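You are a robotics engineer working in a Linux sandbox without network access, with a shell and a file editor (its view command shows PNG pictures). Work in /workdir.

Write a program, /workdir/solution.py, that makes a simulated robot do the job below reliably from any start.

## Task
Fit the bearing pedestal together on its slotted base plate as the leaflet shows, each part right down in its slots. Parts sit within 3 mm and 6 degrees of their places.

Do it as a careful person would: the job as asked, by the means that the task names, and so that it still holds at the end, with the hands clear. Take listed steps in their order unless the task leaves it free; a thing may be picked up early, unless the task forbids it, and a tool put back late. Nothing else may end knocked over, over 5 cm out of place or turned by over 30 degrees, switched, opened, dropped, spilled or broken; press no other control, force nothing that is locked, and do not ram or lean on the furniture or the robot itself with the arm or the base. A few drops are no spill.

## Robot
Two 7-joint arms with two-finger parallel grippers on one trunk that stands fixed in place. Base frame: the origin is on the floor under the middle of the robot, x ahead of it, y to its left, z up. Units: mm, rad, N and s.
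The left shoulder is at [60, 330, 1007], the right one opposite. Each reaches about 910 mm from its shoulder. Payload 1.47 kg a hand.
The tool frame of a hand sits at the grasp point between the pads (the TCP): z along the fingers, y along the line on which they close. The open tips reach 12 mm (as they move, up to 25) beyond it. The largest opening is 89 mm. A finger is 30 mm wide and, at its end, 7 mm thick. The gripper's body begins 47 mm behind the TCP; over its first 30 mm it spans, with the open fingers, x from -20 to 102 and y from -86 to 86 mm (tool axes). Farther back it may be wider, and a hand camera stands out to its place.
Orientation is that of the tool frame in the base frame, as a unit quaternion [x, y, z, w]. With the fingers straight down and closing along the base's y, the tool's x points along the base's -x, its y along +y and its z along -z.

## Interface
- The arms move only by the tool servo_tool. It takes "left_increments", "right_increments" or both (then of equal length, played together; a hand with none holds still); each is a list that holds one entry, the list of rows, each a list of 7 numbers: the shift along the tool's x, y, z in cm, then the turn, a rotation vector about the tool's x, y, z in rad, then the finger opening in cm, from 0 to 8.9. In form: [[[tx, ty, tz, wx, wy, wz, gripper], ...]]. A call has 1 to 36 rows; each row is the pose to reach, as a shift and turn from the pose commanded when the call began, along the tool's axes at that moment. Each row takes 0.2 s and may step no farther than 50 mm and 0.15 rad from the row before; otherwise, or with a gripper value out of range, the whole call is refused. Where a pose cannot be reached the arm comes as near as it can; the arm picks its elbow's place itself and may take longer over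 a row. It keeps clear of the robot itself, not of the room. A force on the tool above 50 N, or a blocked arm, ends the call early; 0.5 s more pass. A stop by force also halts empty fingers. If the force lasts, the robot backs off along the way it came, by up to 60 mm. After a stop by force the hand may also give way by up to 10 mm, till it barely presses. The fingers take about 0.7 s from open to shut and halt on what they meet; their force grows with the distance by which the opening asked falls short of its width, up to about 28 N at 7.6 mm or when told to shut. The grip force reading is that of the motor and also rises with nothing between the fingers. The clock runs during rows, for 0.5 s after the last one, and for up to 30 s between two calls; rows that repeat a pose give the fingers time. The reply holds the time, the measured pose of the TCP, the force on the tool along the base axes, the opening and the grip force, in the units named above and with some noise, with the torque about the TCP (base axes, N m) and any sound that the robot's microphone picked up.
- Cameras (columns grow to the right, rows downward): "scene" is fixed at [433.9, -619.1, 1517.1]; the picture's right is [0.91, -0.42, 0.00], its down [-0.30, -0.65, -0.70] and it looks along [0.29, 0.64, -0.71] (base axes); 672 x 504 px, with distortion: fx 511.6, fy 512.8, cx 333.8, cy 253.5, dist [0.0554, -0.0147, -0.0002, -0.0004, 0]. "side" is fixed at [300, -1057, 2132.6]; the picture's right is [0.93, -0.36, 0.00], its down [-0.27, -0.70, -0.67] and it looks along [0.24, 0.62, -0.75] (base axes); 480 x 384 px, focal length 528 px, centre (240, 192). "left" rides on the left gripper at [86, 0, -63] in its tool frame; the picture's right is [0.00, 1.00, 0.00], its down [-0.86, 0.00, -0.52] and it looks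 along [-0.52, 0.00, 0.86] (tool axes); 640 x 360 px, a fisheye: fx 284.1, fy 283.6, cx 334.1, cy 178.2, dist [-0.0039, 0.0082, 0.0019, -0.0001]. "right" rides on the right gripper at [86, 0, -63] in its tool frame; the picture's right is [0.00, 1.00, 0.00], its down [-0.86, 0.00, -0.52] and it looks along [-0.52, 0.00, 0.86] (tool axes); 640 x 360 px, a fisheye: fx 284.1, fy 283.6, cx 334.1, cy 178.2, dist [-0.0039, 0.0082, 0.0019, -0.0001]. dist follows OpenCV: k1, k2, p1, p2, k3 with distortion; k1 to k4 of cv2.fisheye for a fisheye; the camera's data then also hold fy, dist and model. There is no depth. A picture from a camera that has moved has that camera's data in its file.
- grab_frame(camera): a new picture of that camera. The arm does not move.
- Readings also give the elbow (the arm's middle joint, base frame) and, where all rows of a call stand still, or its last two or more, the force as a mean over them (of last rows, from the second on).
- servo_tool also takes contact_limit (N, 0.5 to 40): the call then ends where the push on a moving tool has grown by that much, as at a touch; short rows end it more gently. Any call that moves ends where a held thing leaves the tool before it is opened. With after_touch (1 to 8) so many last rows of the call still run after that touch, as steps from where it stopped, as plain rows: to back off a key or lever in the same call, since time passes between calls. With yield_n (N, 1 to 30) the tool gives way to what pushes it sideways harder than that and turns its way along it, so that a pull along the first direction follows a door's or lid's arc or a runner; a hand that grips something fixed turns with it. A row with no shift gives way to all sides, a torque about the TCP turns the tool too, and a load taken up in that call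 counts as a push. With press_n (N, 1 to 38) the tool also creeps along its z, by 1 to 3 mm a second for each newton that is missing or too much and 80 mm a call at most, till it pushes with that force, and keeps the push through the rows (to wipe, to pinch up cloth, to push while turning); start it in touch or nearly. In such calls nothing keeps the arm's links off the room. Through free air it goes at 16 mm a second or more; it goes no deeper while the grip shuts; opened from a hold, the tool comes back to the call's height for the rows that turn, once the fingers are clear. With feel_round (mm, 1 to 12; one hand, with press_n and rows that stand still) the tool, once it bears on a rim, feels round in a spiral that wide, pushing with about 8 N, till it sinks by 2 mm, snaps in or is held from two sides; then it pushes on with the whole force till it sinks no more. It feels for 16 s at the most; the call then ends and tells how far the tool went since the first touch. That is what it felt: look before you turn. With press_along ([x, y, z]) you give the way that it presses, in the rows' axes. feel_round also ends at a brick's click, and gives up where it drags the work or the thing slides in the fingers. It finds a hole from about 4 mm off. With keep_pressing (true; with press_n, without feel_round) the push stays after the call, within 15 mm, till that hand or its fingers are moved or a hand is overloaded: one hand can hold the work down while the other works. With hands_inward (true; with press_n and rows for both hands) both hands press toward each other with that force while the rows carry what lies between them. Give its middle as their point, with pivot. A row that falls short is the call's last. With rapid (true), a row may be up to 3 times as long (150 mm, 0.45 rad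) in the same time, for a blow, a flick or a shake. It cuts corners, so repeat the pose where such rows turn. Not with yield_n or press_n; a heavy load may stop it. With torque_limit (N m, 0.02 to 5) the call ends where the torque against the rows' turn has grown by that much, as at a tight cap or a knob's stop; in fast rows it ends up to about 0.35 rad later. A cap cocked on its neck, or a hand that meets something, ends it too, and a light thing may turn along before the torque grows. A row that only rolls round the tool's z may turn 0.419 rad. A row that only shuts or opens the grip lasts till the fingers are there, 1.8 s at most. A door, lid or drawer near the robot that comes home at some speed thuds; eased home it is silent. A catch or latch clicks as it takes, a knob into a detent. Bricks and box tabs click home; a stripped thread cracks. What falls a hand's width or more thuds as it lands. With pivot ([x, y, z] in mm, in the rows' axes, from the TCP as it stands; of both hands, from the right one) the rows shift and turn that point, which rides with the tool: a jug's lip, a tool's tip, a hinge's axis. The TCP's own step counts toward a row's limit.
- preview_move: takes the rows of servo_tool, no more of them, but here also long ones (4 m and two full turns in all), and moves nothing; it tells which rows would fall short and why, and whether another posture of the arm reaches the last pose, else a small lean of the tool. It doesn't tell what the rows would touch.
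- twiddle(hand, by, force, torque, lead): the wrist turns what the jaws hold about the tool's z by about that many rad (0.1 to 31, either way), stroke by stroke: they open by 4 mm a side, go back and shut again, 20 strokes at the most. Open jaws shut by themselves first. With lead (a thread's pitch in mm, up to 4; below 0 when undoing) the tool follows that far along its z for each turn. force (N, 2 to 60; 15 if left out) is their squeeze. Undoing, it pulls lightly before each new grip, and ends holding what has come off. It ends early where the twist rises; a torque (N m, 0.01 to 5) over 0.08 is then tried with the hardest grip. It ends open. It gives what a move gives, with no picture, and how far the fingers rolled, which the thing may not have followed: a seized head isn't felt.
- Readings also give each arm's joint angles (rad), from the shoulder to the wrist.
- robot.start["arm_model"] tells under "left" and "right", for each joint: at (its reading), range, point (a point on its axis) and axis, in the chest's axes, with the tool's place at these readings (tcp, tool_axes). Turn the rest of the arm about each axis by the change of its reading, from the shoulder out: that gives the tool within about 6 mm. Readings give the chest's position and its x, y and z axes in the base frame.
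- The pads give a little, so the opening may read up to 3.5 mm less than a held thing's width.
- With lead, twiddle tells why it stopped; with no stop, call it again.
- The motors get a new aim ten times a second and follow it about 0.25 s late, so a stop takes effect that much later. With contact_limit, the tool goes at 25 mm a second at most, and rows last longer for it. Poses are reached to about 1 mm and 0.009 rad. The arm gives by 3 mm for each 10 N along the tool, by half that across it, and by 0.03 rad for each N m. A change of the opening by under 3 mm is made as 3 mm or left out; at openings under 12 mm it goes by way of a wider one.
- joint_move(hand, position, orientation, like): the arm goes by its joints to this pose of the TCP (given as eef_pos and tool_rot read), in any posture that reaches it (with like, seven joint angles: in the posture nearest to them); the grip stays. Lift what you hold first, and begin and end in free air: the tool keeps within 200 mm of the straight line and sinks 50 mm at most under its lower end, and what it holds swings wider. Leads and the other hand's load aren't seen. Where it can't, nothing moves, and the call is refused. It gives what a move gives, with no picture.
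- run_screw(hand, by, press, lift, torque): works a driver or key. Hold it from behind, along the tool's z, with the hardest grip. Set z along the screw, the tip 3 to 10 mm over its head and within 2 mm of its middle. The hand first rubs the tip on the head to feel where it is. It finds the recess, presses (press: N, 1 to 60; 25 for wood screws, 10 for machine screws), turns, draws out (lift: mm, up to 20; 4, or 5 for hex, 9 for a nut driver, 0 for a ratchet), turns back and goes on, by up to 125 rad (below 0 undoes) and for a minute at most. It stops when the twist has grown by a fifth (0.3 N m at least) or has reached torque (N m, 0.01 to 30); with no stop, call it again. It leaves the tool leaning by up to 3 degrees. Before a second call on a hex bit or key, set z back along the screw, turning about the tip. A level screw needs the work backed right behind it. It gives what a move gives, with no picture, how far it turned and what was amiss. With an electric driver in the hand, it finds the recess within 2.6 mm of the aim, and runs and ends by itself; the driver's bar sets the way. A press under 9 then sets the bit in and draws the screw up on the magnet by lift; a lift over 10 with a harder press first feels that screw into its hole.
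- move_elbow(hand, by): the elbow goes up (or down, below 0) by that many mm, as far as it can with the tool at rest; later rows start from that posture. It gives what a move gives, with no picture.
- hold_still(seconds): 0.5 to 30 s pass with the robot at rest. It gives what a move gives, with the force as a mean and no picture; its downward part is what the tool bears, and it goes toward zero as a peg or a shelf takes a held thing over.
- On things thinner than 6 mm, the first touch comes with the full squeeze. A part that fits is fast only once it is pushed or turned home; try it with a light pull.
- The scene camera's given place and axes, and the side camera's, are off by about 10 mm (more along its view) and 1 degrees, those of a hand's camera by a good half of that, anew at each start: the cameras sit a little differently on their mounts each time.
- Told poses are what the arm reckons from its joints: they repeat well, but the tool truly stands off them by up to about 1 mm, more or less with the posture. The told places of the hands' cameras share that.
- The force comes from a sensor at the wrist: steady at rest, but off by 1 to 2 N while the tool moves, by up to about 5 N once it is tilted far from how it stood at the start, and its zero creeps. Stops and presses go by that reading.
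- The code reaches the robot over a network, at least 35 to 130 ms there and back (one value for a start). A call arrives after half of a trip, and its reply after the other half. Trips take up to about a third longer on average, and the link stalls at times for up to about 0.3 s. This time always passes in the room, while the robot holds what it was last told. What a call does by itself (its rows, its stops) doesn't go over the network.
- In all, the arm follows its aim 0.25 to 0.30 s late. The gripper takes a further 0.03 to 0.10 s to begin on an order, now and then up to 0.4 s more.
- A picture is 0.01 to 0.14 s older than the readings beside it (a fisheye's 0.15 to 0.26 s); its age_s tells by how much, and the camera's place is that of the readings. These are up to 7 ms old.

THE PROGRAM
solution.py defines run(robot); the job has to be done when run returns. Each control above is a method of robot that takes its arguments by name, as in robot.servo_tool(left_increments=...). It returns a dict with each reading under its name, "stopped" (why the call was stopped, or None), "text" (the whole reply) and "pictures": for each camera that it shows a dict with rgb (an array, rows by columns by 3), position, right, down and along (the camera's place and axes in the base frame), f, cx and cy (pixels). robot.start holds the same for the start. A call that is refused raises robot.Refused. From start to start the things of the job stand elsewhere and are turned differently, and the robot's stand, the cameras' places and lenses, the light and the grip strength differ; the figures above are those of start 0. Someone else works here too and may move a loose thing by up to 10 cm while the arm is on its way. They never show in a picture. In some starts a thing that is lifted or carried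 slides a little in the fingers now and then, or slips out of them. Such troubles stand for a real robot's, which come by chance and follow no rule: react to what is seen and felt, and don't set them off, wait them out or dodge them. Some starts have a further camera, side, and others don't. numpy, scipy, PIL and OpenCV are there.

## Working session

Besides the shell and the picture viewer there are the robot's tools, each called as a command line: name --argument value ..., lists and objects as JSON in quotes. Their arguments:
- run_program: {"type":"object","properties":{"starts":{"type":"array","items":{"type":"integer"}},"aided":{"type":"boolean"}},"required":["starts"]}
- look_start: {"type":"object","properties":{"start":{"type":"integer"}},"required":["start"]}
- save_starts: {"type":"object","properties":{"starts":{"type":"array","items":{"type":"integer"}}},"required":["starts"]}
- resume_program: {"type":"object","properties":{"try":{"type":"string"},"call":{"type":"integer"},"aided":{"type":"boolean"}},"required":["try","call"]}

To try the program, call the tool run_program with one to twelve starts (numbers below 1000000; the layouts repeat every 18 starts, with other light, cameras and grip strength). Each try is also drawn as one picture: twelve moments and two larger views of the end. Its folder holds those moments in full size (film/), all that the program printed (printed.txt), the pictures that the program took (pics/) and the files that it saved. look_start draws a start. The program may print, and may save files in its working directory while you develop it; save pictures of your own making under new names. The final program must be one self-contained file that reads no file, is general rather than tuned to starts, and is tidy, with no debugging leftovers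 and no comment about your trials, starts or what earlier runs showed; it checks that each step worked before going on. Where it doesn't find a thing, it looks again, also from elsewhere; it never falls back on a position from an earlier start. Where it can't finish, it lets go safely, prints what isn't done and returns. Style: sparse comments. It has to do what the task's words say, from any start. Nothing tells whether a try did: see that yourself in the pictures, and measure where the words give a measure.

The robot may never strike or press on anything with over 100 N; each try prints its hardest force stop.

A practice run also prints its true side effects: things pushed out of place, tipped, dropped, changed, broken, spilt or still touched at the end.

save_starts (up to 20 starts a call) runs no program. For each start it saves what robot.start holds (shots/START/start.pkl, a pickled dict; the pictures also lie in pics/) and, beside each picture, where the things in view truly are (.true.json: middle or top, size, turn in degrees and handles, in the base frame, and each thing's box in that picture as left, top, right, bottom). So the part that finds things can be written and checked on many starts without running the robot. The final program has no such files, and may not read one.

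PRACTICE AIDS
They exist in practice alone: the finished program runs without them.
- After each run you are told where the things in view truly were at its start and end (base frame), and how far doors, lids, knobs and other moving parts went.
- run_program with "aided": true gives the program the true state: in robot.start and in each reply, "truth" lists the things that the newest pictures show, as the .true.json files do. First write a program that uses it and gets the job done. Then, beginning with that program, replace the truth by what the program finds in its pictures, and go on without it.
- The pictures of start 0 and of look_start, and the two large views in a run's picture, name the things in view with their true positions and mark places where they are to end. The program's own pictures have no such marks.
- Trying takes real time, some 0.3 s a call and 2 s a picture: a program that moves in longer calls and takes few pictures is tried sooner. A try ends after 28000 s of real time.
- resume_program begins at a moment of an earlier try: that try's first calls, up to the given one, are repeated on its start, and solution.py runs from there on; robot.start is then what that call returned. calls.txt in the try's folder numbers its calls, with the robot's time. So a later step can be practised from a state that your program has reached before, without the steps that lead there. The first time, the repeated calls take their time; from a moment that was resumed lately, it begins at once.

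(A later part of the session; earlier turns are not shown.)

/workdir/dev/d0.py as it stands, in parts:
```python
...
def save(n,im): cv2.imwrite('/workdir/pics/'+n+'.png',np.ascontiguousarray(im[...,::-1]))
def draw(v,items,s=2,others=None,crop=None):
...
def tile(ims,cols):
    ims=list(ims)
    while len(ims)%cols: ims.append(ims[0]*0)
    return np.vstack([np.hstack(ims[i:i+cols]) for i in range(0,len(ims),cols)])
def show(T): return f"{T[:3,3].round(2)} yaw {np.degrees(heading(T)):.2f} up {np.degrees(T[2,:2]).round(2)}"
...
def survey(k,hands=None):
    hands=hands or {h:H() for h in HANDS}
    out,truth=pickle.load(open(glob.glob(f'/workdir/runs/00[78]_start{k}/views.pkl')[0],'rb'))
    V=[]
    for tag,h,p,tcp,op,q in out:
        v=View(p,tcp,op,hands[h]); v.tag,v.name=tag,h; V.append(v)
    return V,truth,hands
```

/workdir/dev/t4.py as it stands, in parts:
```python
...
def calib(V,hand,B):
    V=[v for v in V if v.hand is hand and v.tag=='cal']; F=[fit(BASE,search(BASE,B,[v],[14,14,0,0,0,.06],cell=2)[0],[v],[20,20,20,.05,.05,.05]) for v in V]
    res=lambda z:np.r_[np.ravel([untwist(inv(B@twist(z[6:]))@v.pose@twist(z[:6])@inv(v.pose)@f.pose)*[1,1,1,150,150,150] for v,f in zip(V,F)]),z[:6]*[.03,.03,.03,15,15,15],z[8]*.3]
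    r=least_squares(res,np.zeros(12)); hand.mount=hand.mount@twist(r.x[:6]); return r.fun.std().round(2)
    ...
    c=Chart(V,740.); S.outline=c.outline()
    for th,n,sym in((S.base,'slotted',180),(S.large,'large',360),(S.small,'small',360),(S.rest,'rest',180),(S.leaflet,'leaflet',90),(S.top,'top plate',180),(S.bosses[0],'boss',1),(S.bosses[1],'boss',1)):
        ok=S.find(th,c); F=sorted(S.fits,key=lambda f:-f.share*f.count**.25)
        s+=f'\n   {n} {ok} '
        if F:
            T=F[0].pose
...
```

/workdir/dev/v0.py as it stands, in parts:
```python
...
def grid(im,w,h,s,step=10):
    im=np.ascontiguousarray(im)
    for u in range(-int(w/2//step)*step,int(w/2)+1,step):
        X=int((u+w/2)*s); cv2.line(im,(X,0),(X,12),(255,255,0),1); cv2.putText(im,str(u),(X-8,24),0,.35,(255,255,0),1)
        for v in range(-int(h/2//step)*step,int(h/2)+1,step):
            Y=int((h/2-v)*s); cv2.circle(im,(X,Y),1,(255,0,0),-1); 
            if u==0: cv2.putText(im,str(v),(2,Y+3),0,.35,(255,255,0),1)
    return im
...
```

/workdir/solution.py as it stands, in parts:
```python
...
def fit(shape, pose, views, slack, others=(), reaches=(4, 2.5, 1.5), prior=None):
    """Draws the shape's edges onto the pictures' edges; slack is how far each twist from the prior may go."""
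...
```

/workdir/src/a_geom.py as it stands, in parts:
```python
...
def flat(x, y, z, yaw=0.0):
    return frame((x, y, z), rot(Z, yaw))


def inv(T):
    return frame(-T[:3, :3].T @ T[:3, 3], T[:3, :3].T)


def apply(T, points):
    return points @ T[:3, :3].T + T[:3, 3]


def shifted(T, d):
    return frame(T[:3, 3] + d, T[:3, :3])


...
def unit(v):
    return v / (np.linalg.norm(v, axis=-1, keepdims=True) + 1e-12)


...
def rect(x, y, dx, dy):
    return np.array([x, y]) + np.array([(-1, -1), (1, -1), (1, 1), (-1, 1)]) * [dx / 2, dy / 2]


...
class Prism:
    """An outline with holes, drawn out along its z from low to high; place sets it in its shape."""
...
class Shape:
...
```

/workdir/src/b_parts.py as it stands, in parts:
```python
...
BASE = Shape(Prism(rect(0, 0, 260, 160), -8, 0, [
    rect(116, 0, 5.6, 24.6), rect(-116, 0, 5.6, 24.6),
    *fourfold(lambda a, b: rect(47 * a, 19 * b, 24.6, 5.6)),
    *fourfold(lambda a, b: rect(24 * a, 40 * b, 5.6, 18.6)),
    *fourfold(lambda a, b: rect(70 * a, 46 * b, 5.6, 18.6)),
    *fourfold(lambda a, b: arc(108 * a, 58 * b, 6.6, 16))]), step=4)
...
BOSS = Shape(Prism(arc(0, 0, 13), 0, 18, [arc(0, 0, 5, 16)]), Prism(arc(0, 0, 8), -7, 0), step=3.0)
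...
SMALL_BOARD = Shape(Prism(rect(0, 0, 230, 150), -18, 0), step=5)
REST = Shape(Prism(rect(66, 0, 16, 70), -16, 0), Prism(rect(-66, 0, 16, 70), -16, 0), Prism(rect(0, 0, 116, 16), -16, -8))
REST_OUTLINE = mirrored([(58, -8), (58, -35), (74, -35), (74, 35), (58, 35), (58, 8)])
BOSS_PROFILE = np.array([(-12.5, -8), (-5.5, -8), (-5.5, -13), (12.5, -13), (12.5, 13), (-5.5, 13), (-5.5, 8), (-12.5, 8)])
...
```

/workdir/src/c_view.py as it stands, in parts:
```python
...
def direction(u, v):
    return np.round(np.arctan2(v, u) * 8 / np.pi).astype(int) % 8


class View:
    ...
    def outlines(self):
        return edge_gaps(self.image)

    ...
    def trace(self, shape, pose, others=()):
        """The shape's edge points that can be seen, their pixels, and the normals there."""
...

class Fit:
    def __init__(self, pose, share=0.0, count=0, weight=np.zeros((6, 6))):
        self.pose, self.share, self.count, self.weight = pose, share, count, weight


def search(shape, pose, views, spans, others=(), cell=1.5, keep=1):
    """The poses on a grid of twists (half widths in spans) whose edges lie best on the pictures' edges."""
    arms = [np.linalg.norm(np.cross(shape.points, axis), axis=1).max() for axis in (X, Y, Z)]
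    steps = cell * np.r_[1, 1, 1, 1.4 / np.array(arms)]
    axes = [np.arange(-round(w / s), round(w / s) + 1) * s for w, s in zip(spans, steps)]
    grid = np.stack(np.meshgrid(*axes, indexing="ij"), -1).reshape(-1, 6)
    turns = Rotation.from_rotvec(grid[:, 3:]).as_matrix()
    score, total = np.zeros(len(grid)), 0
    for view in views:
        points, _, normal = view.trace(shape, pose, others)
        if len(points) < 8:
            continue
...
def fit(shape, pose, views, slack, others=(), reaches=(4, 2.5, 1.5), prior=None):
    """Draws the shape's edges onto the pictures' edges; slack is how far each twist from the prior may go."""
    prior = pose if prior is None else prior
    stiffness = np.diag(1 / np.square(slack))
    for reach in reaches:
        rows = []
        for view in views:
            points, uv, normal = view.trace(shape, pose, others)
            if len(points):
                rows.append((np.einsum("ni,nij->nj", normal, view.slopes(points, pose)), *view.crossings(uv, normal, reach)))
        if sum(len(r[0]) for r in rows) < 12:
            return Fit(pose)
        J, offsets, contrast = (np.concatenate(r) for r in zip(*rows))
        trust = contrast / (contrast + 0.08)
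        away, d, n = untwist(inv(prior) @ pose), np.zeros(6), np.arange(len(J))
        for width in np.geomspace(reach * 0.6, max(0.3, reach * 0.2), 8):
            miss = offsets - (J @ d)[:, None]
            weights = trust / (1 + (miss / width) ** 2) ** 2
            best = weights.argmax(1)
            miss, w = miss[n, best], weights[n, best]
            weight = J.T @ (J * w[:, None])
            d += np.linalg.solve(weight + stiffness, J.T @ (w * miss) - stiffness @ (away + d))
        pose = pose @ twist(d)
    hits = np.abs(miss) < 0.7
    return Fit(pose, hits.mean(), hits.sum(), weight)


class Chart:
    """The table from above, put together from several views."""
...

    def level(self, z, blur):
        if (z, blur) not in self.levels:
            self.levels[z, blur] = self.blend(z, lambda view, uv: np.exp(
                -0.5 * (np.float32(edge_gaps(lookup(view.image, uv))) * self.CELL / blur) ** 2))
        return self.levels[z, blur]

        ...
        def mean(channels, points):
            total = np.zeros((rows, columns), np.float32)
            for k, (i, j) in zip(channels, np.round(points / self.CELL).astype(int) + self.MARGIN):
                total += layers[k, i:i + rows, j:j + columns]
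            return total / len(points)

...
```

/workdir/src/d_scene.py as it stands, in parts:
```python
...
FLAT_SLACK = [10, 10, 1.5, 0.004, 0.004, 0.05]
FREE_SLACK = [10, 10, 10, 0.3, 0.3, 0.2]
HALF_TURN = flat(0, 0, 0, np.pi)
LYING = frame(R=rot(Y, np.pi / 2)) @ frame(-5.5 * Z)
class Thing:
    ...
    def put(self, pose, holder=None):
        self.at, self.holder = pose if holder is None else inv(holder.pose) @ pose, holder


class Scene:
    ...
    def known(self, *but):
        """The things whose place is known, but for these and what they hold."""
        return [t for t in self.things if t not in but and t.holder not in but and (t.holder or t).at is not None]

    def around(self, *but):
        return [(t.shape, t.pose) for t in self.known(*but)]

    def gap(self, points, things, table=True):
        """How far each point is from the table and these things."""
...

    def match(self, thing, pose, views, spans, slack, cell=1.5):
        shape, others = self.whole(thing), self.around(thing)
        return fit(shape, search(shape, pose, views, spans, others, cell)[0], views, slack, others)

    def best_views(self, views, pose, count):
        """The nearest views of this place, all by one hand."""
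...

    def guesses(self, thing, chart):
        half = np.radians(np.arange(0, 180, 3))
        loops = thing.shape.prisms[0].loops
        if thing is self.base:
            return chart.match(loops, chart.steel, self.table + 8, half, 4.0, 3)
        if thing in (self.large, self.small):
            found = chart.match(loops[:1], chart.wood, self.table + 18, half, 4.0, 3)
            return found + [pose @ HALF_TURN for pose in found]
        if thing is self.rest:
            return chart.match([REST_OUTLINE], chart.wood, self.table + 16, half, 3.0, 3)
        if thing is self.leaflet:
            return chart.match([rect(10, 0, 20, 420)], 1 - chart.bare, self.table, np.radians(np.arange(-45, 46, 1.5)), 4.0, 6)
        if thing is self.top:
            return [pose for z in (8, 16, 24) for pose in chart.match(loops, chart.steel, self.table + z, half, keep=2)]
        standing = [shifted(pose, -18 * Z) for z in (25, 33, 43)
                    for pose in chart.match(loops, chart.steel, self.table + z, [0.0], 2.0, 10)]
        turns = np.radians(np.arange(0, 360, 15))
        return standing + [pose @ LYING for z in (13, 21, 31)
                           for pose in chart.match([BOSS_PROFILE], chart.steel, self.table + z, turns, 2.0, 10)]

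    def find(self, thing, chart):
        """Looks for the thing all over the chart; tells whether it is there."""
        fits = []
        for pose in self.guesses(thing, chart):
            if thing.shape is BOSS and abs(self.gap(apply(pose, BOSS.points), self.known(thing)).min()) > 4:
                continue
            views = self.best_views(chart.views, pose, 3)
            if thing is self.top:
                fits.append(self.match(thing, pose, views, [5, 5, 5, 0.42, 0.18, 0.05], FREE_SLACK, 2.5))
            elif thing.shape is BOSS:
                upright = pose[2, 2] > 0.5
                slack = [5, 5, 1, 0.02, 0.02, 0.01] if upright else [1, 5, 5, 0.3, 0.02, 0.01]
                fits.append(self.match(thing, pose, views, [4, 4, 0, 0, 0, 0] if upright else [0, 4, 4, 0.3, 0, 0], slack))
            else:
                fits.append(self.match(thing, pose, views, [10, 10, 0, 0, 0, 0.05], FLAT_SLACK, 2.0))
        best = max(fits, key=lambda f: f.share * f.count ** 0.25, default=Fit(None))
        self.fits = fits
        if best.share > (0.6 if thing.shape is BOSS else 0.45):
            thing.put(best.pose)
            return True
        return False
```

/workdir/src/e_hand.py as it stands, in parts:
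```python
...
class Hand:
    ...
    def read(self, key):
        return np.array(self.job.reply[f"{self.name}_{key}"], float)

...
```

View /workdir/pics/x.png

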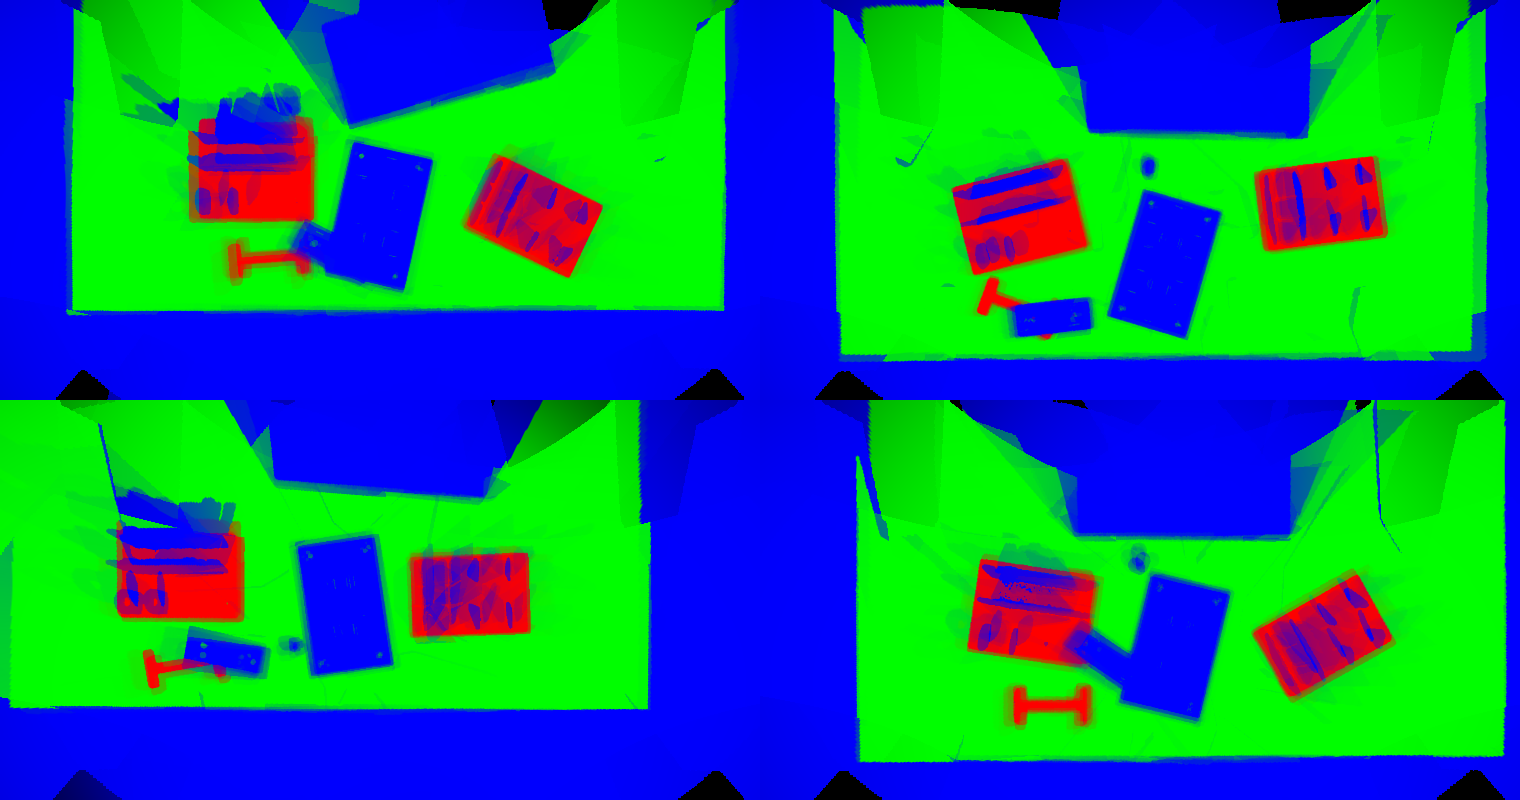

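```bash
cd /workdir && python3 - <<'EOF'
s=open('src/d_scene.py').read()
s=s.replace('''        loops = thing.shape.prisms[0].loops
        if thing is self.base:''','''        loops = thing.shape.prisms[0].loops
        inside = self.on_table(chart.grid) > -40
        if thing is self.leaflet:
            return chart.match([rect(10, 0, 20, 420)], chart.steel * inside, self.table, np.radians(np.arange(-45, 46, 1.5)), 4.0, 6)
        if self.leaflet.at is not None:
            x, y = ((chart.grid - self.leaflet.at[:2, 3]) @ self.leaflet.at[:2, :2]).transpose(2, 0, 1)
            inside &= (x < -4) | (np.abs(y) > 215 + 0.5 * x)
        steel, wood = chart.steel * inside, chart.wood * inside
        if thing is self.base:''')
s=s.replace('''        if thing is self.leaflet:
            return chart.match([rect(10, 0, 20, 420)], 1 - chart.bare, self.table, np.radians(np.arange(-45, 46, 1.5)), 4.0, 6)
''','')
a=s.index('        if thing is self.base:'); b=s.index('    def find(')
s=s[:a]+s[a:b].replace('chart.steel','steel').replace('chart.wood','wood')+s[b:]
s=s.replace('''    def match(self, thing''','''    def on_table(self, xy):
        """How far inside the table's rim these places are."""
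        inward = unit(np.roll(self.outline, -1, 0) - self.outline) @ [[0, 1], [-1, 0]]
        return (xy @ inward.T - (self.outline * inward).sum(1)).min(-1)

    def match(self, thing''')
open('src/d_scene.py','w').write(s)
s=open('dev/t4.py').read()
s=s.replace("search(BASE,B,[v],[14,14,0,0,0,.06],cell=2)[0],[v],[20,20,20,.05,.05,.05])","search(BASE,B,[v],[15,15,12,0,0,.06],cell=3)[0],[v],[20,20,20,.05,.05,.05],reaches=(7,4,2.5,1.5))")
s=s.replace("((S.base,'slotted',180),","((S.leaflet,'leaflet',90),(S.base,'slotted',180),").replace("(S.leaflet,'leaflet',90),(S.top","(S.top")
open('dev/t4.py','w').write(s)
EOF
python3 - <<'EOF'
exec(open('/workdir/dev/d0.py').read())
V,t,h=survey(11); S=Scene()
exec(open('/workdir/dev/t4.py').read().split('def calib')[1].split('for k in map')[0].join(['def calib','']))
x=[x for x in t if 'slotted' in x['name']][0]; B=flat(*x['centre'][:2],748,np.radians(x['yaw'])); print(calib(V,h['left'],B))
r=[x for x in t if 'rest' in x['name']][0]; T=flat(*r['centre'][:2],756,np.radians(r['yaw'])); W=[v for v in V if v.name=='left']
for top in(-12,-10,-8,-6,-4,-2):
  for w in(14,16,18):
    sh=Shape(Prism(rect(66,0,16,70),-16,0),Prism(rect(-66,0,16,70),-16,0),Prism(rect(0,0,116,w),-16,top)); f=fit(sh,T,W,FLAT_SLACK); print(top,w,f.share.round(2),end='; ')
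EOF
python3 dev/t4.py 0 9 12
```

```text
0.13
-12 14 0.63; -12 16 0.69; -12 18 0.66; -10 14 0.66; -10 16 0.69; -10 18 0.67; -8 14 0.69; -8 16 0.75; -8 18 0.64; -6 14 0.73; -6 16 0.75; -6 18 0.66; -4 14 0.69; -4 16 0.72; -4 18 0.65; -2 14 0.67; -2 16 0.7; -2 18 0.67; 0 cal [0.15, 0.09]
   leaflet True None tilt 0.0 z 740 0.83/95* 0.42/94 0.40/89 0.36/109 0.36/108
   slotted True (0.0, 1) tilt 0.0 z 748 0.70/1245* 0.35/596 0.17/306
   large True (3.0, 1) tilt 0.0 z 759 0.70/1312* 0.64/1418* 0.46/901 0.43/1135 0.42/1013
   small True (2.0, -1) tilt 0.0 z 758 0.76/1726* 0.47/1088 0.41/959 0.41/890 0.33/586
   rest True (592.0, 60) tilt 0.0 z 755 0.87/125* 0.90/93 0.53/481
   top plate True (1.0, 1) tilt 3.0 z 762 0.74/686* 0.64/205 0.46/429* 0.46/426* 0.31/300
   boss True (1.0, 0) tilt 0.0 z 761 0.90/184* 0.74/155 0.52/114 0.46/101 0.45/100
   boss True (1.0, 0) tilt 0.0 z 761 0.90/182* 0.74/155 0.52/114 0.51/73 0.46/101 34.5
9 cal [0.12, 0.05]
   leaflet True (2.0, 0) tilt 0.0 z 740 0.82/68* 0.23/70 0.23/63 0.22/66 0.20/59
   slotted True (1.0, 0) tilt 0.0 z 748 0.88/1600* 0.46/839 0.46/814
   large True (0.0, 0) tilt 0.0 z 757 0.91/2124* 0.56/1315* 0.52/1327* 0.46/1234 0.47/1023
   small True (1.0, 0) tilt 0.0 z 758 0.88/2200* 0.54/1352* 0.55/1031 0.51/890 0.44/1085
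   rest True (0.0, 0) tilt 0.0 z 756 0.59/533* 0.57/165 0.78/35
   top plate True (0.0, 0) tilt 10.0 z 762 0.84/979* 0.84/977* 0.53/578 0.51/370 0.32/315
   boss True (1.0, 0) tilt 0.0 z 753 0.60/123* 0.70/35 0.60/65 0.64/34 0.48/98
   boss True (1.0, 0) tilt 0.0 z 753 0.60/122* 0.70/35 0.60/65 0.52/103 0.50/107 29.1
12 cal [0.12, 0.1]
   leaflet True None tilt 0.0 z 741 0.92/81* 0.46/137 0.46/137 0.45/113 0.45/106
   slotted True (1.0, 1) tilt 0.0 z 748 0.85/1556* 0.54/952 0.54/936
   large True (2.0, 0) tilt 0.0 z 758 0.77/1870* 0.49/1141 0.48/1150 0.45/1072 0.43/1039
   small True (1.0, 0) tilt 0.0 z 758 0.86/1531* 0.52/920 0.50/889 0.49/820 0.45/786
   rest True (715.0, -61) tilt 0.0 z 757 0.86/83* 0.00/0 0.00/0
   top plate True (1.0, 1) tilt 2.0 z 761 0.71/757* 0.70/753* 0.61/697 0.55/330 0.41/463
   boss True (2.0, 0) tilt 0.0 z 760 0.88/161* 0.64/99 0.60/96 0.56/113 0.54/122
   boss True (2.0, 0) tilt 0.0 z 760 0.88/161* 0.60/96 0.56/113 0.54/122 0.55/109 32.3
```

```bash
cd /workdir && python3 - <<'EOF'
s=open('src/c_view.py').read()
s=s.replace('''class Fit:
    def __init__(self, pose, share=0.0, count=0, weight=np.zeros((6, 6))):
        self.pose, self.share, self.count, self.weight = pose, share, count, weight
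''','''class Fit:
    """A pose, the share of the shape's visible edge points that lie on edges there, and how many are visible."""

    def __init__(self, pose, share=0.0, count=0):
        self.pose, self.share, self.count = pose, share, count
        self.merit = (share - 0.25) * np.sqrt(count)


def agreement(shape, pose, views, others=()):
    hits = []
    for view in views:
        _, uv, normal = view.trace(shape, pose, others)
        u, v = np.round(uv).astype(int).T
        hits.extend(view.outlines[direction(*normal.T), v, u] < 1.2)
    return Fit(pose, np.mean(hits), len(hits)) if len(hits) >= 12 else Fit(pose)
''')
s=s.replace('''    hits = np.abs(miss) < 0.7
    return Fit(pose, hits.mean(), hits.sum(), weight)
''','''    return agreement(shape, pose, views, others)
''')
open('src/c_view.py','w').write(s)
s=open('src/d_scene.py').read()
s=s.replace('''            if thing.shape is BOSS and abs(self.gap(apply(pose, BOSS.points), self.known(thing)).min()) > 4:
                continue
''','''            if thing.shape is BOSS and abs(self.gap(apply(pose, np.vstack([BOSS.points, 9 * Z + 9 * X])), self.known(thing)).min()) > 3:
                continue
''').replace("key=lambda f: f.share * f.count ** 0.25","key=lambda f: f.merit").replace("(0.6 if thing.shape is BOSS else 0.45)","0.4")
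open('src/d_scene.py','w').write(s)
s=open('src/b_parts.py').read()
s=s.replace("116, 16), -16, -8)","116, 16), -16, -7)")
open('src/b_parts.py','w').write(s)
s=open('dev/t4.py').read()
s=s.replace("-f.share*f.count**.25","-f.merit").replace("F[:5]","F[:4]")
open('dev/t4.py','w').write(s)
EOF
(python3 dev/t4.py 0 1 2 3 4 5 6 7 8 > /tmp/a.txt & python3 dev/t4.py 9 10 11 12 13 14 15 16 17 > /tmp/b.txt; wait); cat /tmp/a.txt /tmp/b.txt | cut -c1-110
```

```text
0 cal [0.15, 0.09]
   leaflet True None tilt 0.0 z 740 0.93/115* 0.15/225 0.12/224 0.07/268
   slotted True (0.0, 1) tilt 0.0 z 748 0.69/1769* 0.26/1715 0.07/1766
   large True (3.0, 1) tilt 0.0 z 759 0.74/1865* 0.65/2212* 0.36/1950 0.25/2358
   small True (2.0, -1) tilt 0.0 z 758 0.71/2285* 0.29/2310 0.26/1732 0.25/2178
   rest True (1.0, 1) tilt 0.0 z 756 0.55/910* 0.88/103 0.74/143
   top plate True (1.0, 1) tilt 3.0 z 762 0.79/927* 0.59/934* 0.59/934* 0.64/314
   boss True (1.0, 0) tilt 0.0 z 761 0.84/202* 0.67/209 0.33/57 0.32/57
   boss True (4.0, 0) tilt 0.0 z 753 0.67/209* 0.33/57 0.32/57 0.00/0 32.6
1 cal [0.13, 0.09]
   leaflet True (2.0, -1) tilt 0.0 z 741 0.92/99* 0.08/144 0.09/183 0.09/323
   slotted True (1.0, 0) tilt 0.0 z 748 0.66/1782* 0.27/1727 0.27/1734
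   large True (2.0, 0) tilt 0.0 z 758 0.70/3217* 0.32/3165 0.22/2755 0.20/3218*
   small True (0.0, 0) tilt 0.0 z 758 0.81/2572* 0.54/2607* 0.41/2554 0.41/2554
   rest True (1.0, 0) tilt 0.0 z 755 0.82/860* 0.58/31 0.45/20
   top plate True (1.0, 0) tilt 4.0 z 761 0.82/1002* 0.82/968* 0.75/922* 0.46/814
   boss True (1.0, 0) tilt 0.0 z 753 0.87/202* 0.89/180 0.38/151 0.32/72
   boss True (1.0, 0) tilt 0.0 z 753 0.87/202* 0.89/180 0.38/151 0.32/72 33.1
2 cal [0.09, 0.1]
   leaflet True (3.0, 0) tilt 0.0 z 742 0.88/104* 0.14/251 0.14/243 0.13/260
   slotted True (1.0, 0) tilt 0.0 z 748 0.73/1828* 0.33/1641 0.28/1781
   large True (1.0, 0) tilt 0.0 z 758 0.77/2523* 0.45/2482* 0.34/2485 0.26/2491
   small True (1.0, -1) tilt 0.0 z 758 0.76/2945* 0.31/2966 0.23/1919 0.21/1884
   rest True (1.0, 0) tilt 0.0 z 756 0.82/857* 0.35/115 0.00/0
   top plate True (0.0, 0) tilt 4.0 z 761 0.72/1035* 0.72/1035* 0.55/865 0.34/946
   boss True (1.0, 0) tilt 0.0 z 761 0.82/199* 0.69/209 0.75/57 0.35/169
   boss True (1.0, 0) tilt 0.0 z 752 0.69/209* 0.75/57 0.32/74 0.35/17 33.0
3 cal [0.1, 0.1]
   leaflet True (5.0, 0) tilt 0.0 z 740 0.92/96* 0.72/104 0.70/111 0.68/103
   slotted True (1.0, 1) tilt 0.0 z 748 0.79/1793* 0.26/1733 0.26/1732
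   large True (1.0, 0) tilt 0.0 z 758 0.70/2970* 0.25/3001 0.23/2211 0.21/2348
   small True (3.0, 0) tilt 0.0 z 758 0.70/2120* 0.38/2055 0.28/2171* 0.25/2105
   rest True (3.0, 1) tilt 0.0 z 756 0.56/827* 0.88/56 0.00/0
   top plate True (3.0, 0) tilt 22.0 z 758 0.68/1030* 0.68/1031* 0.67/964* 0.35/736
   boss True (1.0, 0) tilt 0.0 z 761 0.89/182* 0.80/209 0.64/74 0.58/26
   boss True (1.0, 0) tilt 0.0 z 752 0.80/209* 0.64/74 0.58/26 0.36/61 32.7
4 cal [0.13, 0.13]
   leaflet True (6.0, 0) tilt 0.0 z 740 0.96/104* 0.11/272 0.10/236 0.10/236
   slotted True (1.0, -1) tilt 0.0 z 748 0.79/1935* 0.32/1699 0.26/1840
   large True (3.0, -1) tilt 0.0 z 757 0.69/2643* 0.25/2820* 0.21/2994 0.18/3137
   small True (1.0, 0) tilt 0.0 z 757 0.80/2856* 0.31/2830 0.26/2015 0.22/1911
   rest True (1.0, 0) tilt 0.0 z 755 0.56/894* 0.97/118 0.00/0
   top plate True (1.0, -1) tilt 11.0 z 759 0.73/1125* 0.72/1125* 0.53/1096* 0.34/762
   boss True (2.0, 0) tilt 0.0 z 761 0.86/174* 0.71/215 0.42/154 0.39/199
   boss True (1.0, 0) tilt 0.0 z 752 0.71/215* 0.50/20 0.38/32 0.38/16 33.7
5 cal [0.15, 0.11]
   leaflet True None tilt 0.0 z 740 0.81/107* 0.12/149 0.11/190 0.08/177
   slotted True (1.0, 0) tilt 0.0 z 748 0.78/1833* 0.29/1718 0.26/1824
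   large True (1.0, 0) tilt 0.0 z 758 0.77/2133* 0.35/2123* 0.33/2079 0.22/2077
   small True (1.0, 0) tilt 0.0 z 758 0.81/2518* 0.30/2423 0.24/1409 0.21/1523
   rest True (1.0, 0) tilt 0.0 z 756 0.84/857* 0.00/0 0.00/0
   top plate True (2.0, 0) tilt 5.0 z 755 0.83/969* 0.83/969* 0.83/969* 0.38/728
   boss True (2.0, 0) tilt 0.0 z 753 0.89/220* 0.80/196 0.38/32 0.28/50
   boss True (1.0, 0) tilt 0.0 z 753 0.80/196* 0.38/32 0.28/50 0.27/44 34.6
6 cal [0.09, 0.09]
   leaflet True (3.0, 0) tilt 0.0 z 741 0.92/107* 0.14/267 0.14/265 0.13/257
   slotted True (0.0, 1) tilt 0.0 z 748 0.74/1806* 0.29/1588 0.25/1710
   large True (1.0, 0) tilt 0.0 z 759 0.71/2387* 0.28/2419 0.22/2355* 0.20/2641
   small True (1.0, 0) tilt 0.0 z 758 0.75/2541* 0.34/2469 0.22/1752 0.21/1764
   rest True (0.0, 0) tilt 0.0 z 756 0.81/836* 1.00/49 0.00/0
   top plate True (1.0, 0) tilt 4.0 z 762 0.82/950* 0.82/950* 0.75/961* 0.34/986
   boss True (1.0, 0) tilt 0.0 z 761 0.90/183* 0.86/205 0.34/155 0.33/48
   boss True (1.0, 0) tilt 0.0 z 753 0.86/205* 0.33/48 0.23/218 0.20/69 33.8
7 cal [0.12, 0.14]
   leaflet True (10.0, 0) tilt 0.0 z 741 0.95/85* 0.07/161 0.05/153 0.07/261
   slotted True (0.0, 0) tilt 0.0 z 748 0.81/1935* 0.31/1823 0.31/1826
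   large True (1.0, 0) tilt 0.0 z 758 0.72/2963* 0.21/2694 0.21/2804 0.19/2509
   small True (1.0, 0) tilt 0.0 z 757 0.79/2692* 0.33/2558 0.24/2250 0.22/2154
   rest True (1.0, 0) tilt 0.0 z 756 0.80/727* 0.98/54 0.30/444
   top plate True (2.0, 1) tilt 0.0 z 748 0.77/1053* 0.76/1053* 0.76/1053* 0.38/685
   boss True (1.0, 0) tilt 0.0 z 753 0.81/202* 0.79/216 0.39/70 0.34/71
   boss True (1.0, 0) tilt 0.0 z 753 0.81/202* 0.79/216 0.39/70 0.34/71 35.1
8 cal [0.12, 0.08]
   leaflet True None tilt 0.0 z 741 0.97/98* 0.09/129 0.06/170 0.07/242
   slotted True (1.0, 0) tilt 0.0 z 748 0.84/1875* 0.32/1762 0.29/1851
   large True (2.0, 0) tilt 0.0 z 759 0.68/2903* 0.39/2848* 0.31/2761 0.21/2929*
   small True (1.0, 0) tilt 0.0 z 758 0.82/2361* 0.39/2247 0.23/2016 0.22/1818
   rest False (214.0, 14) tilt 0.0 z 756 0.00/0* 0.00/0 0.00/0
   top plate True (3.0, 0) tilt 0.0 z 764 0.66/1141* 0.66/1141* 0.47/1133 0.40/712
   boss True (2.0, 0) tilt 0.0 z 753 0.78/206* 0.61/199 0.69/74 0.34/212
   boss True (2.0, 0) tilt 0.0 z 753 0.61/199* 0.69/74 0.34/212 0.39/62 34.5
9 cal [0.12, 0.05]
   leaflet True (2.0, 0) tilt 0.0 z 740 0.96/83* 0.12/270 0.08/297 0.08/300
   slotted True (1.0, 0) tilt 0.0 z 748 0.85/1820* 0.28/1789 0.28/1831
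   large True (0.0, 0) tilt 0.0 z 757 0.80/2335* 0.52/2334* 0.28/2550* 0.21/2465
   small True (1.0, 0) tilt 0.0 z 758 0.83/2504* 0.46/2489* 0.38/2450 0.32/1893
   rest True (0.0, 0) tilt 0.0 z 756 0.51/901* 0.72/47 0.39/291
   top plate True (0.0, 0) tilt 10.0 z 762 0.81/1163* 0.81/1163* 0.46/1092 0.41/700
   boss True (1.0, 0) tilt 0.0 z 752 0.51/53* 0.40/109 0.30/204 0.31/48
   boss True (185.0, 0) tilt 0.0 z 770 0.40/109* 0.30/204 0.31/48 0.00/0 29.6
10 cal [0.12, 0.03]
   leaflet True (3.0, -1) tilt 0.0 z 741 0.85/111* 0.10/298 0.09/274 0.08/275
   slotted True (1.0, 0) tilt 0.0 z 748 0.82/1904* 0.30/1824 0.29/1795
   large True (2.0, 0) tilt 0.0 z 757 0.78/2189* 0.22/2298 0.22/1912 0.17/2143
   small True (1.0, 0) tilt 0.0 z 758 0.67/1887* 0.32/1887 0.31/1569 0.28/1880
   rest True (639.0, -60) tilt 0.0 z 756 0.72/167* 0.44/436 0.49/255
   top plate True (2.0, 0) tilt 1.0 z 763 0.79/1039* 0.79/1033* 0.79/1034* 0.36/742
   boss True (0.0, 0) tilt 0.0 z 761 0.90/199* 0.64/213 0.37/172 0.48/23
   boss True (0.0, 0) tilt 0.0 z 761 0.90/199* 0.64/213 0.48/23 0.45/20 28.7
11 cal [0.13, 0.14]
   leaflet True None tilt 0.0 z 740 0.98/97* 0.13/232 0.09/134 0.14/301
   slotted True (1.0, 0) tilt 0.0 z 748 0.68/1829* 0.28/1566 0.27/1683
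   large True (1.0, 0) tilt 0.0 z 758 0.76/2835* 0.24/3200 0.22/2823* 0.19/3214
   small True (1.0, 0) tilt 0.0 z 758 0.75/3038* 0.31/2992 0.26/2237 0.25/2170
   rest True (1.0, 0) tilt 0.0 z 755 0.78/813* 0.52/324 0.00/0
   top plate True (1.0, -1) tilt 0.0 z 756 0.86/798* 0.86/798* 0.86/798* 0.32/500
   boss True (1.0, 0) tilt 0.0 z 752 0.87/205* 0.85/199 0.38/53 0.25/80
   boss True (1.0, 0) tilt 0.0 z 753 0.85/199* 0.38/53 0.25/80 0.24/59 33.9
12 cal [0.12, 0.1]
   leaflet True None tilt 0.0 z 741 0.94/88* 0.12/251 0.11/298 0.11/298
   slotted True (1.0, 1) tilt 0.0 z 748 0.84/1834* 0.26/1749 0.26/1741
   large True (2.0, 0) tilt 0.0 z 758 0.69/2436* 0.21/2323 0.18/2412 0.18/2636
   small True (1.0, 0) tilt 0.0 z 758 0.75/1790* 0.32/1785 0.25/1766 0.24/1748
   rest True (715.0, -61) tilt 0.0 z 757 0.97/80* 0.00/0 0.00/0
   top plate True (1.0, 1) tilt 2.0 z 761 0.71/1069* 0.70/1067* 0.45/1152 0.40/593
   boss True (2.0, 0) tilt 0.0 z 760 0.88/182* 0.36/222 0.38/154 0.47/38
   boss True (2.0, 0) tilt 0.0 z 760 0.88/182* 0.47/38 0.45/40 0.45/38 33.5
13 cal [0.12, 0.12]
   leaflet True None tilt 0.0 z 741 0.90/123* 0.13/192 0.12/276 0.09/268
   slotted True (0.0, 0) tilt 0.0 z 748 0.78/1786* 0.26/1690 0.25/1699
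   large True (1.0, 0) tilt 0.0 z 758 0.81/2081* 0.43/2078* 0.37/1988 0.25/2004*
   small True (1.0, 0) tilt 0.0 z 758 0.77/2746* 0.33/2692 0.25/1719 0.25/1903
   rest True (0.0, 0) tilt 0.0 z 756 0.64/914* 0.38/294 0.31/403
   top plate True (2.0, 0) tilt 22.0 z 758 0.74/971* 0.74/971* 0.74/971* 0.30/710
   boss True (0.0, 0) tilt 0.0 z 761 0.93/202* 0.91/207 0.82/55 0.57/74
   boss True (1.0, 0) tilt 0.0 z 753 0.91/207* 0.82/55 0.57/74 0.33/58 33.8
14 cal [0.07, 0.09]
   leaflet True None tilt 0.0 z 740 0.90/78* 0.12/254 0.12/267 0.07/179
   slotted True (1.0, 0) tilt 0.0 z 748 0.76/1929* 0.28/1830 0.26/1827
   large True (1.0, 0) tilt 0.0 z 757 0.76/2795* 0.24/2797* 0.22/2268 0.20/2249
   small True (1.0, -1) tilt 0.0 z 758 0.69/2062* 0.32/2097 0.26/2061 0.24/1974
   rest True (1.0, 0) tilt 0.0 z 756 0.81/869* 0.56/181 0.00/0
   top plate True (1.0, -1) tilt 5.0 z 754 0.80/980* 0.80/980* 0.55/912* 0.34/731
   boss True (1.0, 0) tilt 0.0 z 753 0.94/210* 0.83/208 0.39/181 0.40/48
   boss True (0.0, 0) tilt 0.0 z 761 0.83/208* 0.39/181 0.40/48 0.26/61 35.0
15 cal [0.15, 0.13]
   leaflet True (5.0, 0) tilt 0.0 z 739 0.86/115* 0.15/233 0.14/257 0.11/267
   slotted True (0.0, 0) tilt 0.0 z 748 0.84/1864* 0.29/1801 0.28/1786
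   large True (1.0, 0) tilt 0.0 z 759 0.77/2707* 0.43/2711* 0.36/2623 0.22/2661*
   small True (1.0, 0) tilt 0.0 z 758 0.79/2754* 0.31/2735 0.25/2050 0.23/1896
   rest True (674.0, -85) tilt 0.0 z 757 0.86/159* 0.83/47 1.00/23
   top plate True (2.0, 0) tilt 6.0 z 765 0.76/1136* 0.76/1137* 0.62/1128* 0.35/739
   boss True (2.0, 0) tilt 0.0 z 753 0.86/139* 0.74/208 0.57/35 0.41/66
   boss True (1.0, 0) tilt 0.0 z 753 0.74/208* 0.57/35 0.41/66 0.44/34 33.9
16 cal [0.11, 0.14]
   leaflet True None tilt 0.0 z 741 0.96/94* 0.08/201 0.09/254 0.07/294
   slotted True (1.0, 0) tilt 0.0 z 748 0.80/1938* 0.31/1831 0.31/1822
   large True (0.0, 0) tilt 0.0 z 757 0.69/2357* 0.23/2444 0.16/2654 0.15/2805
   small True (1.0, 0) tilt 0.0 z 758 0.82/2334* 0.37/2426 0.24/1965 0.21/1960
   rest True (1.0, 0) tilt 0.0 z 756 0.75/839* 0.33/80 0.00/0
   top plate True (3.0, 1) tilt 20.0 z 758 0.73/1019* 0.73/1020* 0.72/1021* 0.35/724
   boss True (1.0, 0) tilt 0.0 z 753 0.78/217* 0.83/180 0.35/205 0.25/219
   boss True (1.0, 0) tilt 0.0 z 753 0.83/180* 0.35/205 0.25/219 0.21/104 34.0
17 cal [0.11, 0.13]
   leaflet True (0.0, 0) tilt 0.0 z 742 0.94/136* 0.19/64 0.16/70 0.11/124
   slotted True (0.0, 0) tilt 0.0 z 748 0.83/1895* 0.30/1837 0.30/1834
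   large True (1.0, -1) tilt 0.0 z 758 0.76/3164* 0.48/3142* 0.21/3161 0.15/3150
   small True (1.0, 0) tilt 0.0 z 758 0.76/2897* 0.30/2958 0.24/2402 0.23/2242
   rest True (0.0, 0) tilt 0.0 z 755 0.79/878* 0.73/102 0.64/14
   top plate True (1.0, 0) tilt 20.0 z 757 0.84/1062* 0.84/1062* 0.84/1062* 0.29/749
   boss True (0.0, 0) tilt 0.0 z 752 0.83/206* 0.86/139 0.31/99 0.31/83
   boss True (0.0, 0) tilt 0.0 z 753 0.86/139* 0.31/99 0.31/83 0.24/204 35.5
```

```bash
cd /workdir && python3 - <<'EOF'
s=open('src/d_scene.py').read()
a=s.index('    def guesses(')
s=s[:a]+'''    def guesses(self, thing, chart):
        half, loops = np.radians(np.arange(0, 180, 3)), thing.shape.prisms[0].loops
        inside = self.on_table(chart.grid) > -40
        if thing is self.leaflet:
            turns = np.radians(np.arange(-45, 46, 1.5))
            return chart.match([rect(10, 0, 20, 420)], chart.steel * inside, self.table, turns, 4.0, 6)
        if self.leaflet.at is not None:
            x, y = ((chart.grid - self.leaflet.at[:2, 3]) @ self.leaflet.at[:2, :2]).transpose(2, 0, 1)
            inside &= (x < -4) | (np.abs(y) > 215 + 0.5 * x)
        steel, wood = chart.steel * inside, chart.wood * inside
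        if thing is self.base:
            return chart.match(loops, steel, self.table + 8, half, 4.0, 3)
        if thing in (self.large, self.small):
            found = chart.match(loops[:1], wood, self.table + 18, half, 4.0, 3)
            return found + [pose @ HALF_TURN for pose in found]
        if thing is self.top:
            return [pose for z in (8, 16, 24) for pose in chart.match(loops, steel, self.table + z, half, keep=2)]
        relief = chart.relief(self.around(thing))
        if thing is self.rest:
            under_top = 0.5 * (chart.relief([(t.shape, t.pose) for t in self.known() if t is self.top]) > 0)
            return chart.match([REST_OUTLINE], wood * (relief == 0) + under_top, self.table + 16, half, 3.0, 4)
        found = []
        for ground in (0, 8, 18):
            free = steel * (np.abs(relief - ground) < 3)
            found += [shifted(pose, -18 * Z) for pose in chart.match(loops, free, self.table + ground + 25, [0.0], 2.0, 4)]
            found += [pose @ LYING for pose in
                      chart.match([BOSS_PROFILE], free, self.table + ground + 13, 2 * half[::3], 2.5, 5 if ground == 0 else 2)]
        return found

    def settle(self, thing, pose, views, span):
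        """Fits the thing to the views, starting within span of this pose."""
        if thing is self.top:
            return self.match(thing, pose, views, [span, span, 5, 0.42, 0.18, 0.05], FREE_SLACK, 2.5)
        if thing.shape is not BOSS:
            return self.match(thing, pose, views, [span, span, 0, 0, 0, 0.05], FLAT_SLACK, 2.0)
        if pose[2, 2] > 0.5:
            return self.match(thing, pose, views, [span, span, 0, 0, 0, 0], [5, 5, 1, 0.02, 0.02, 0.01])
        return self.match(thing, pose, views, [0, span, span, 0.4, 0, 0], [1, 5, 5, 0.3, 0.02, 0.01])

    def find(self, thing, chart):
        """Looks for the thing all over the chart; tells whether it is there."""
        span = 5 if thing in (self.top, *self.bosses) else 10
        fits = [self.settle(thing, pose, self.best_views(chart.views, pose, 3), span) for pose in self.guesses(thing, chart)]
        best = max(fits, key=lambda f: f.merit, default=Fit(None))
        self.fits = fits
        found = best.share > 0.55 and best.count > min(0.4 * len(thing.shape.points), 400)
        if found:
            thing.put(best.pose)
        return found
'''
open('src/d_scene.py','w').write(s)
s=open('src/c_view.py').read()
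s=s.replace('''    def level(self''','''    def relief(self, placed):
        """How high these shapes stand above the table at each cell."""
        heights = np.zeros(self.grid.shape[:2], np.float32)
        solids = [apply(pose @ p.place, np.array([(*xy, z) for xy in p.loops[0] for z in (p.low, p.high)]))
                  for shape, pose in placed for p in shape.prisms]
        for points in sorted(solids, key=lambda p: p[:, 2].max()):
            cells = np.round((points[:, :2] - self.low) / self.CELL).astype(np.int32)[:, ::-1]
            cv2.fillConvexPoly(heights, cv2.convexHull(cells.copy()), points[:, 2].max() - self.table)
        return heights

    def level(self''')
open('src/c_view.py','w').write(s)
s=open('dev/t4.py').read()
s=s.replace("(S.rest,'rest',180),(S.top,'top plate',180)","(S.top,'top plate',180),(S.rest,'rest',180)")
s=s.replace("        s+=f'\\n   {n} {ok} '","        if ok and F[0].share>.65 and th not in S.bosses+[S.rest]: continue\n        s+=f'\\n   {n} {ok} '")
open('dev/t4.py','w').write(s)
EOF
(python3 dev/t4.py 0 1 2 3 4 5 6 7 8 > /tmp/a.txt & python3 dev/t4.py 9 10 11 12 13 14 15 16 17 > /tmp/b.txt; wait); cat /tmp/a.txt /tmp/b.txt | cut -c1-110
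```

```text
0 cal [0.15, 0.09]
   rest True (1.0, 1) tilt 0.0 z 756 0.64/784* 0.19/257 0.14/188 0.09/581
   boss True (1.0, 0) tilt 0.0 z 761 0.84/202* 0.67/209 0.53/15 0.32/190
   boss True (4.0, 0) tilt 0.0 z 753 0.67/209* 0.53/15 0.33/57 0.32/57 32.7
1 cal [0.13, 0.09]
   rest True (1.0, 0) tilt 0.0 z 755 0.83/849* 0.32/238 0.26/537 0.25/248
   boss True (1.0, 0) tilt 0.0 z 753 0.87/202* 0.89/180 0.31/150 0.28/74
   boss True (1.0, 0) tilt 0.0 z 761 0.89/180* 0.31/150 0.28/74 0.28/71 32.7
2 cal [0.09, 0.1]
   rest True (1.0, 0) tilt 0.0 z 756 0.82/857* 0.33/760 0.38/234 0.20/303
   boss True (1.0, 0) tilt 0.0 z 761 0.82/199* 0.69/209 0.75/59 0.59/74
   boss True (1.0, 0) tilt 0.0 z 752 0.69/209* 0.75/59 0.59/74 0.44/39 32.9
3 cal [0.1, 0.1]
   rest True (3.0, 1) tilt 0.0 z 756 0.62/733* 0.20/714 0.19/518 0.16/379
   boss True (1.0, 0) tilt 0.0 z 761 0.89/182* 0.80/209 0.37/214 0.31/51
   boss True (1.0, 0) tilt 0.0 z 752 0.80/209* 0.37/214 0.31/51 0.35/20 34.7
4 cal [0.13, 0.13]
   rest True (1.0, 0) tilt 0.0 z 755 0.73/596* 0.30/599 0.27/389 0.20/362
   boss True (2.0, 0) tilt 0.0 z 761 0.86/174* 0.71/215 0.57/74 0.50/20
   boss True (1.0, 0) tilt 0.0 z 752 0.71/215* 0.57/74 0.50/20 0.36/22 35.3
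5 cal [0.15, 0.11]
   rest True (1.0, 0) tilt 0.0 z 756 0.84/857* 0.27/474 0.21/269 0.21/814
   boss True (2.0, 0) tilt 0.0 z 753 0.89/220* 0.80/196 0.43/28 0.38/32
   boss True (1.0, 0) tilt 0.0 z 753 0.80/196* 0.43/74 0.43/28 0.38/32 33.2
6 cal [0.09, 0.09]
   rest True (0.0, 0) tilt 0.0 z 756 0.81/836* 0.41/232 0.21/299 0.03/443
   boss True (1.0, 0) tilt 0.0 z 761 0.90/183* 0.86/205 0.29/231 0.28/216
   boss True (1.0, 0) tilt 0.0 z 753 0.86/205* 0.29/231 0.24/99 0.21/33 34.3
7 cal [0.12, 0.14]
   leaflet False (10.0, 0) tilt 0.0 z 741 0.95/85* 0.07/161 0.05/153 0.07/261
   rest True (1.0, 0) tilt 0.0 z 756 0.80/727* 0.30/461 0.26/809 0.11/830
   boss True (1.0, 0) tilt 0.0 z 753 0.81/202* 0.79/216 0.42/71 0.38/71
   boss True (1.0, 0) tilt 0.0 z 753 0.79/216* 0.42/71 0.38/71 0.31/188 32.8
8 cal [0.12, 0.08]
   rest True (1.0, 1) tilt 0.0 z 756 0.65/605* 0.20/394 0.19/663 0.12/301
   boss True (2.0, 0) tilt 0.0 z 753 0.78/206* 0.61/199 0.70/74 0.50/70
   boss True (2.0, 0) tilt 0.0 z 753 0.61/199* 0.70/74 0.50/70 0.35/226 35.9
9 cal [0.12, 0.05]
   leaflet False (2.0, 0) tilt 0.0 z 740 0.96/83* 0.12/270 0.08/297 0.08/300
   rest True (0.0, 0) tilt 0.0 z 756 0.82/541* 0.24/382 0.21/407 0.20/611
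   boss False (535.0, 0) tilt 90.0 z 753 0.55/73* 0.48/73 0.36/143 0.36/154
   boss False (535.0, 0) tilt 90.0 z 753 0.55/73* 0.48/73 0.36/143 0.36/154 28.0
10 cal [0.12, 0.03]
   rest True (3.0, 0) tilt 0.0 z 755 0.60/550* 0.30/345 0.18/373 0.09/367
   boss True (0.0, 0) tilt 0.0 z 761 0.90/199* 0.64/213 0.48/23 0.45/20
   boss True (2.0, 0) tilt 0.0 z 753 0.64/213* 0.48/23 0.45/20 0.38/32 29.4
11 cal [0.13, 0.14]
   rest True (1.0, 0) tilt 0.0 z 755 0.78/813* 0.23/349 0.22/545 0.17/340
   boss True (1.0, 0) tilt 0.0 z 752 0.87/205* 0.85/199 0.29/203 0.28/190
   boss True (1.0, 0) tilt 0.0 z 753 0.85/199* 0.29/203 0.28/190 0.25/176 32.9
12 cal [0.12, 0.1]
   rest True (1.0, 1) tilt 0.0 z 756 0.68/525* 0.27/290 0.18/425 0.15/464
   boss True (2.0, 0) tilt 0.0 z 760 0.88/182* 0.42/221 0.42/33 0.31/215
   boss False (6.0, 0) tilt 90.0 z 753 0.42/221* 0.42/33 0.31/215 0.38/34 34.0
13 cal [0.12, 0.12]
   rest True (0.0, 0) tilt 0.0 z 756 0.76/756* 0.28/610 0.15/470 0.15/511
   boss True (0.0, 0) tilt 0.0 z 761 0.93/202* 0.91/207 0.57/74 0.35/225
   boss True (1.0, 0) tilt 0.0 z 753 0.91/207* 0.57/74 0.35/225 0.31/67 34.4
14 cal [0.07, 0.09]
   leaflet False None tilt 0.0 z 740 0.90/78* 0.12/254 0.12/267 0.07/179
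   rest True (1.0, 0) tilt 0.0 z 756 0.81/869* 0.36/539 0.21/668 0.18/274
   boss True (1.0, 0) tilt 0.0 z 753 0.94/210* 0.83/208 0.49/76 0.42/67
   boss True (0.0, 0) tilt 0.0 z 761 0.83/208* 0.49/76 0.42/67 0.38/77 33.9
15 cal [0.15, 0.13]
   rest True (1.0, 1) tilt 0.0 z 757 0.76/549* 0.18/451 0.16/364 0.11/356
   boss False (2.0, 0) tilt 0.0 z 753 0.86/139* 0.74/208 0.55/74 0.41/66
   boss False (2.0, 0) tilt 0.0 z 753 0.86/139* 0.74/208 0.55/74 0.41/66 33.5
16 cal [0.11, 0.14]
   rest True (1.0, 0) tilt 0.0 z 756 0.79/795* 0.78/794* 0.78/794* 0.33/808
   boss True (1.0, 0) tilt 0.0 z 753 0.78/217* 0.83/180 0.38/217 0.41/66
   boss True (1.0, 0) tilt 0.0 z 753 0.83/180* 0.38/217 0.41/66 0.35/65 34.3
17 cal [0.11, 0.13]
   rest True (0.0, 0) tilt 0.0 z 755 0.81/839* 0.35/758 0.28/553 0.27/481
   boss True (0.0, 0) tilt 0.0 z 752 0.83/206* 0.86/139 0.39/142 0.40/55
   boss False (0.0, 0) tilt 0.0 z 753 0.86/139* 0.39/142 0.40/55 0.37/82 35.1
```

```bash
cd /workdir && cat > dev/t5.py <<'EOF'
exec(open('/workdir/dev/t4.py').read().split('for k in map')[0])
ims=[]
for k in (9,12):
    V,t,h=survey(k); S=Scene(); A,S.outline=pickle.load(open(f'dev/scene{k}.pkl','rb'))
    for th,a in zip(S.things[:6],A): th.at=a
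    x=[x for x in t if 'slotted' in x['name']][0]; B=flat(*x['centre'][:2],748,np.radians(x['yaw'])); [calib(V,x,B) for x in h.values()]
    b=[x for x in t if 'boss' in x['name'] and x['tilt']>45][0]; print(b)
    W=S.best_views(V,flat(*b['centre']),3)
    F=[S.settle(S.bosses[0],flat(*b['centre'][:2],753,np.radians(a))@LYING,W,4) for a in range(0,360,20)]
    f=max(F,key=lambda f:f.merit); print([round(float(f.share),2) for f in F]); T=f.pose@inv(LYING); print(show(T))
    for v in W: ims.append(draw(v,[(BOSS,f.pose)],s=8,crop=(400,400)))
    c=Chart(V,740.); G=S.guesses(S.bosses[0],c); print([show(g@inv(LYING)) for g in G if np.linalg.norm(g[:2,3]-T[:2,3])<20 and g[2,2]<.5])
save('x',tile(ims,3))
EOF
python3 dev/t5.py
```

```text
{'name': 'round boss', 'centre': [608.0, 206.0, 752.0], 'size': [26.0, 26.0, 25.0], 'yaw': 6.0, 'tilt': 90, 'foot_top_z': [735.0, 769.0]}
[0.42, 0.42, 0.19, 0.51, 0.51, 0.51, 0.51, 0.33, 0.27, 0.34, 0.32, 0.24, 0.26, 0.32, 0.28, 0.25, 0.25, 0.42]
[607.84 206.25 752.9 ] yaw 95.45 up [ 0.22 -0.  ]
[]
{'name': 'round boss', 'centre': [758.0, 22.0, 752.0], 'size': [26.0, 26.0, 25.0], 'yaw': 81.0, 'tilt': 90, 'foot_top_z': [735.0, 769.0]}
[0.52, 0.52, 0.21, 0.3, 0.42, 0.42, 0.34, 0.33, 0.47, 0.47, 0.38, 0.36, 0.33, 0.35, 0.21, 0.22, 0.3, 0.52]
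[759.45  24.45 752.52] yaw -8.65 up [-0.07  0.01]
['[768.  22. 753.] yaw 90.00 up [0. 0.]']
```

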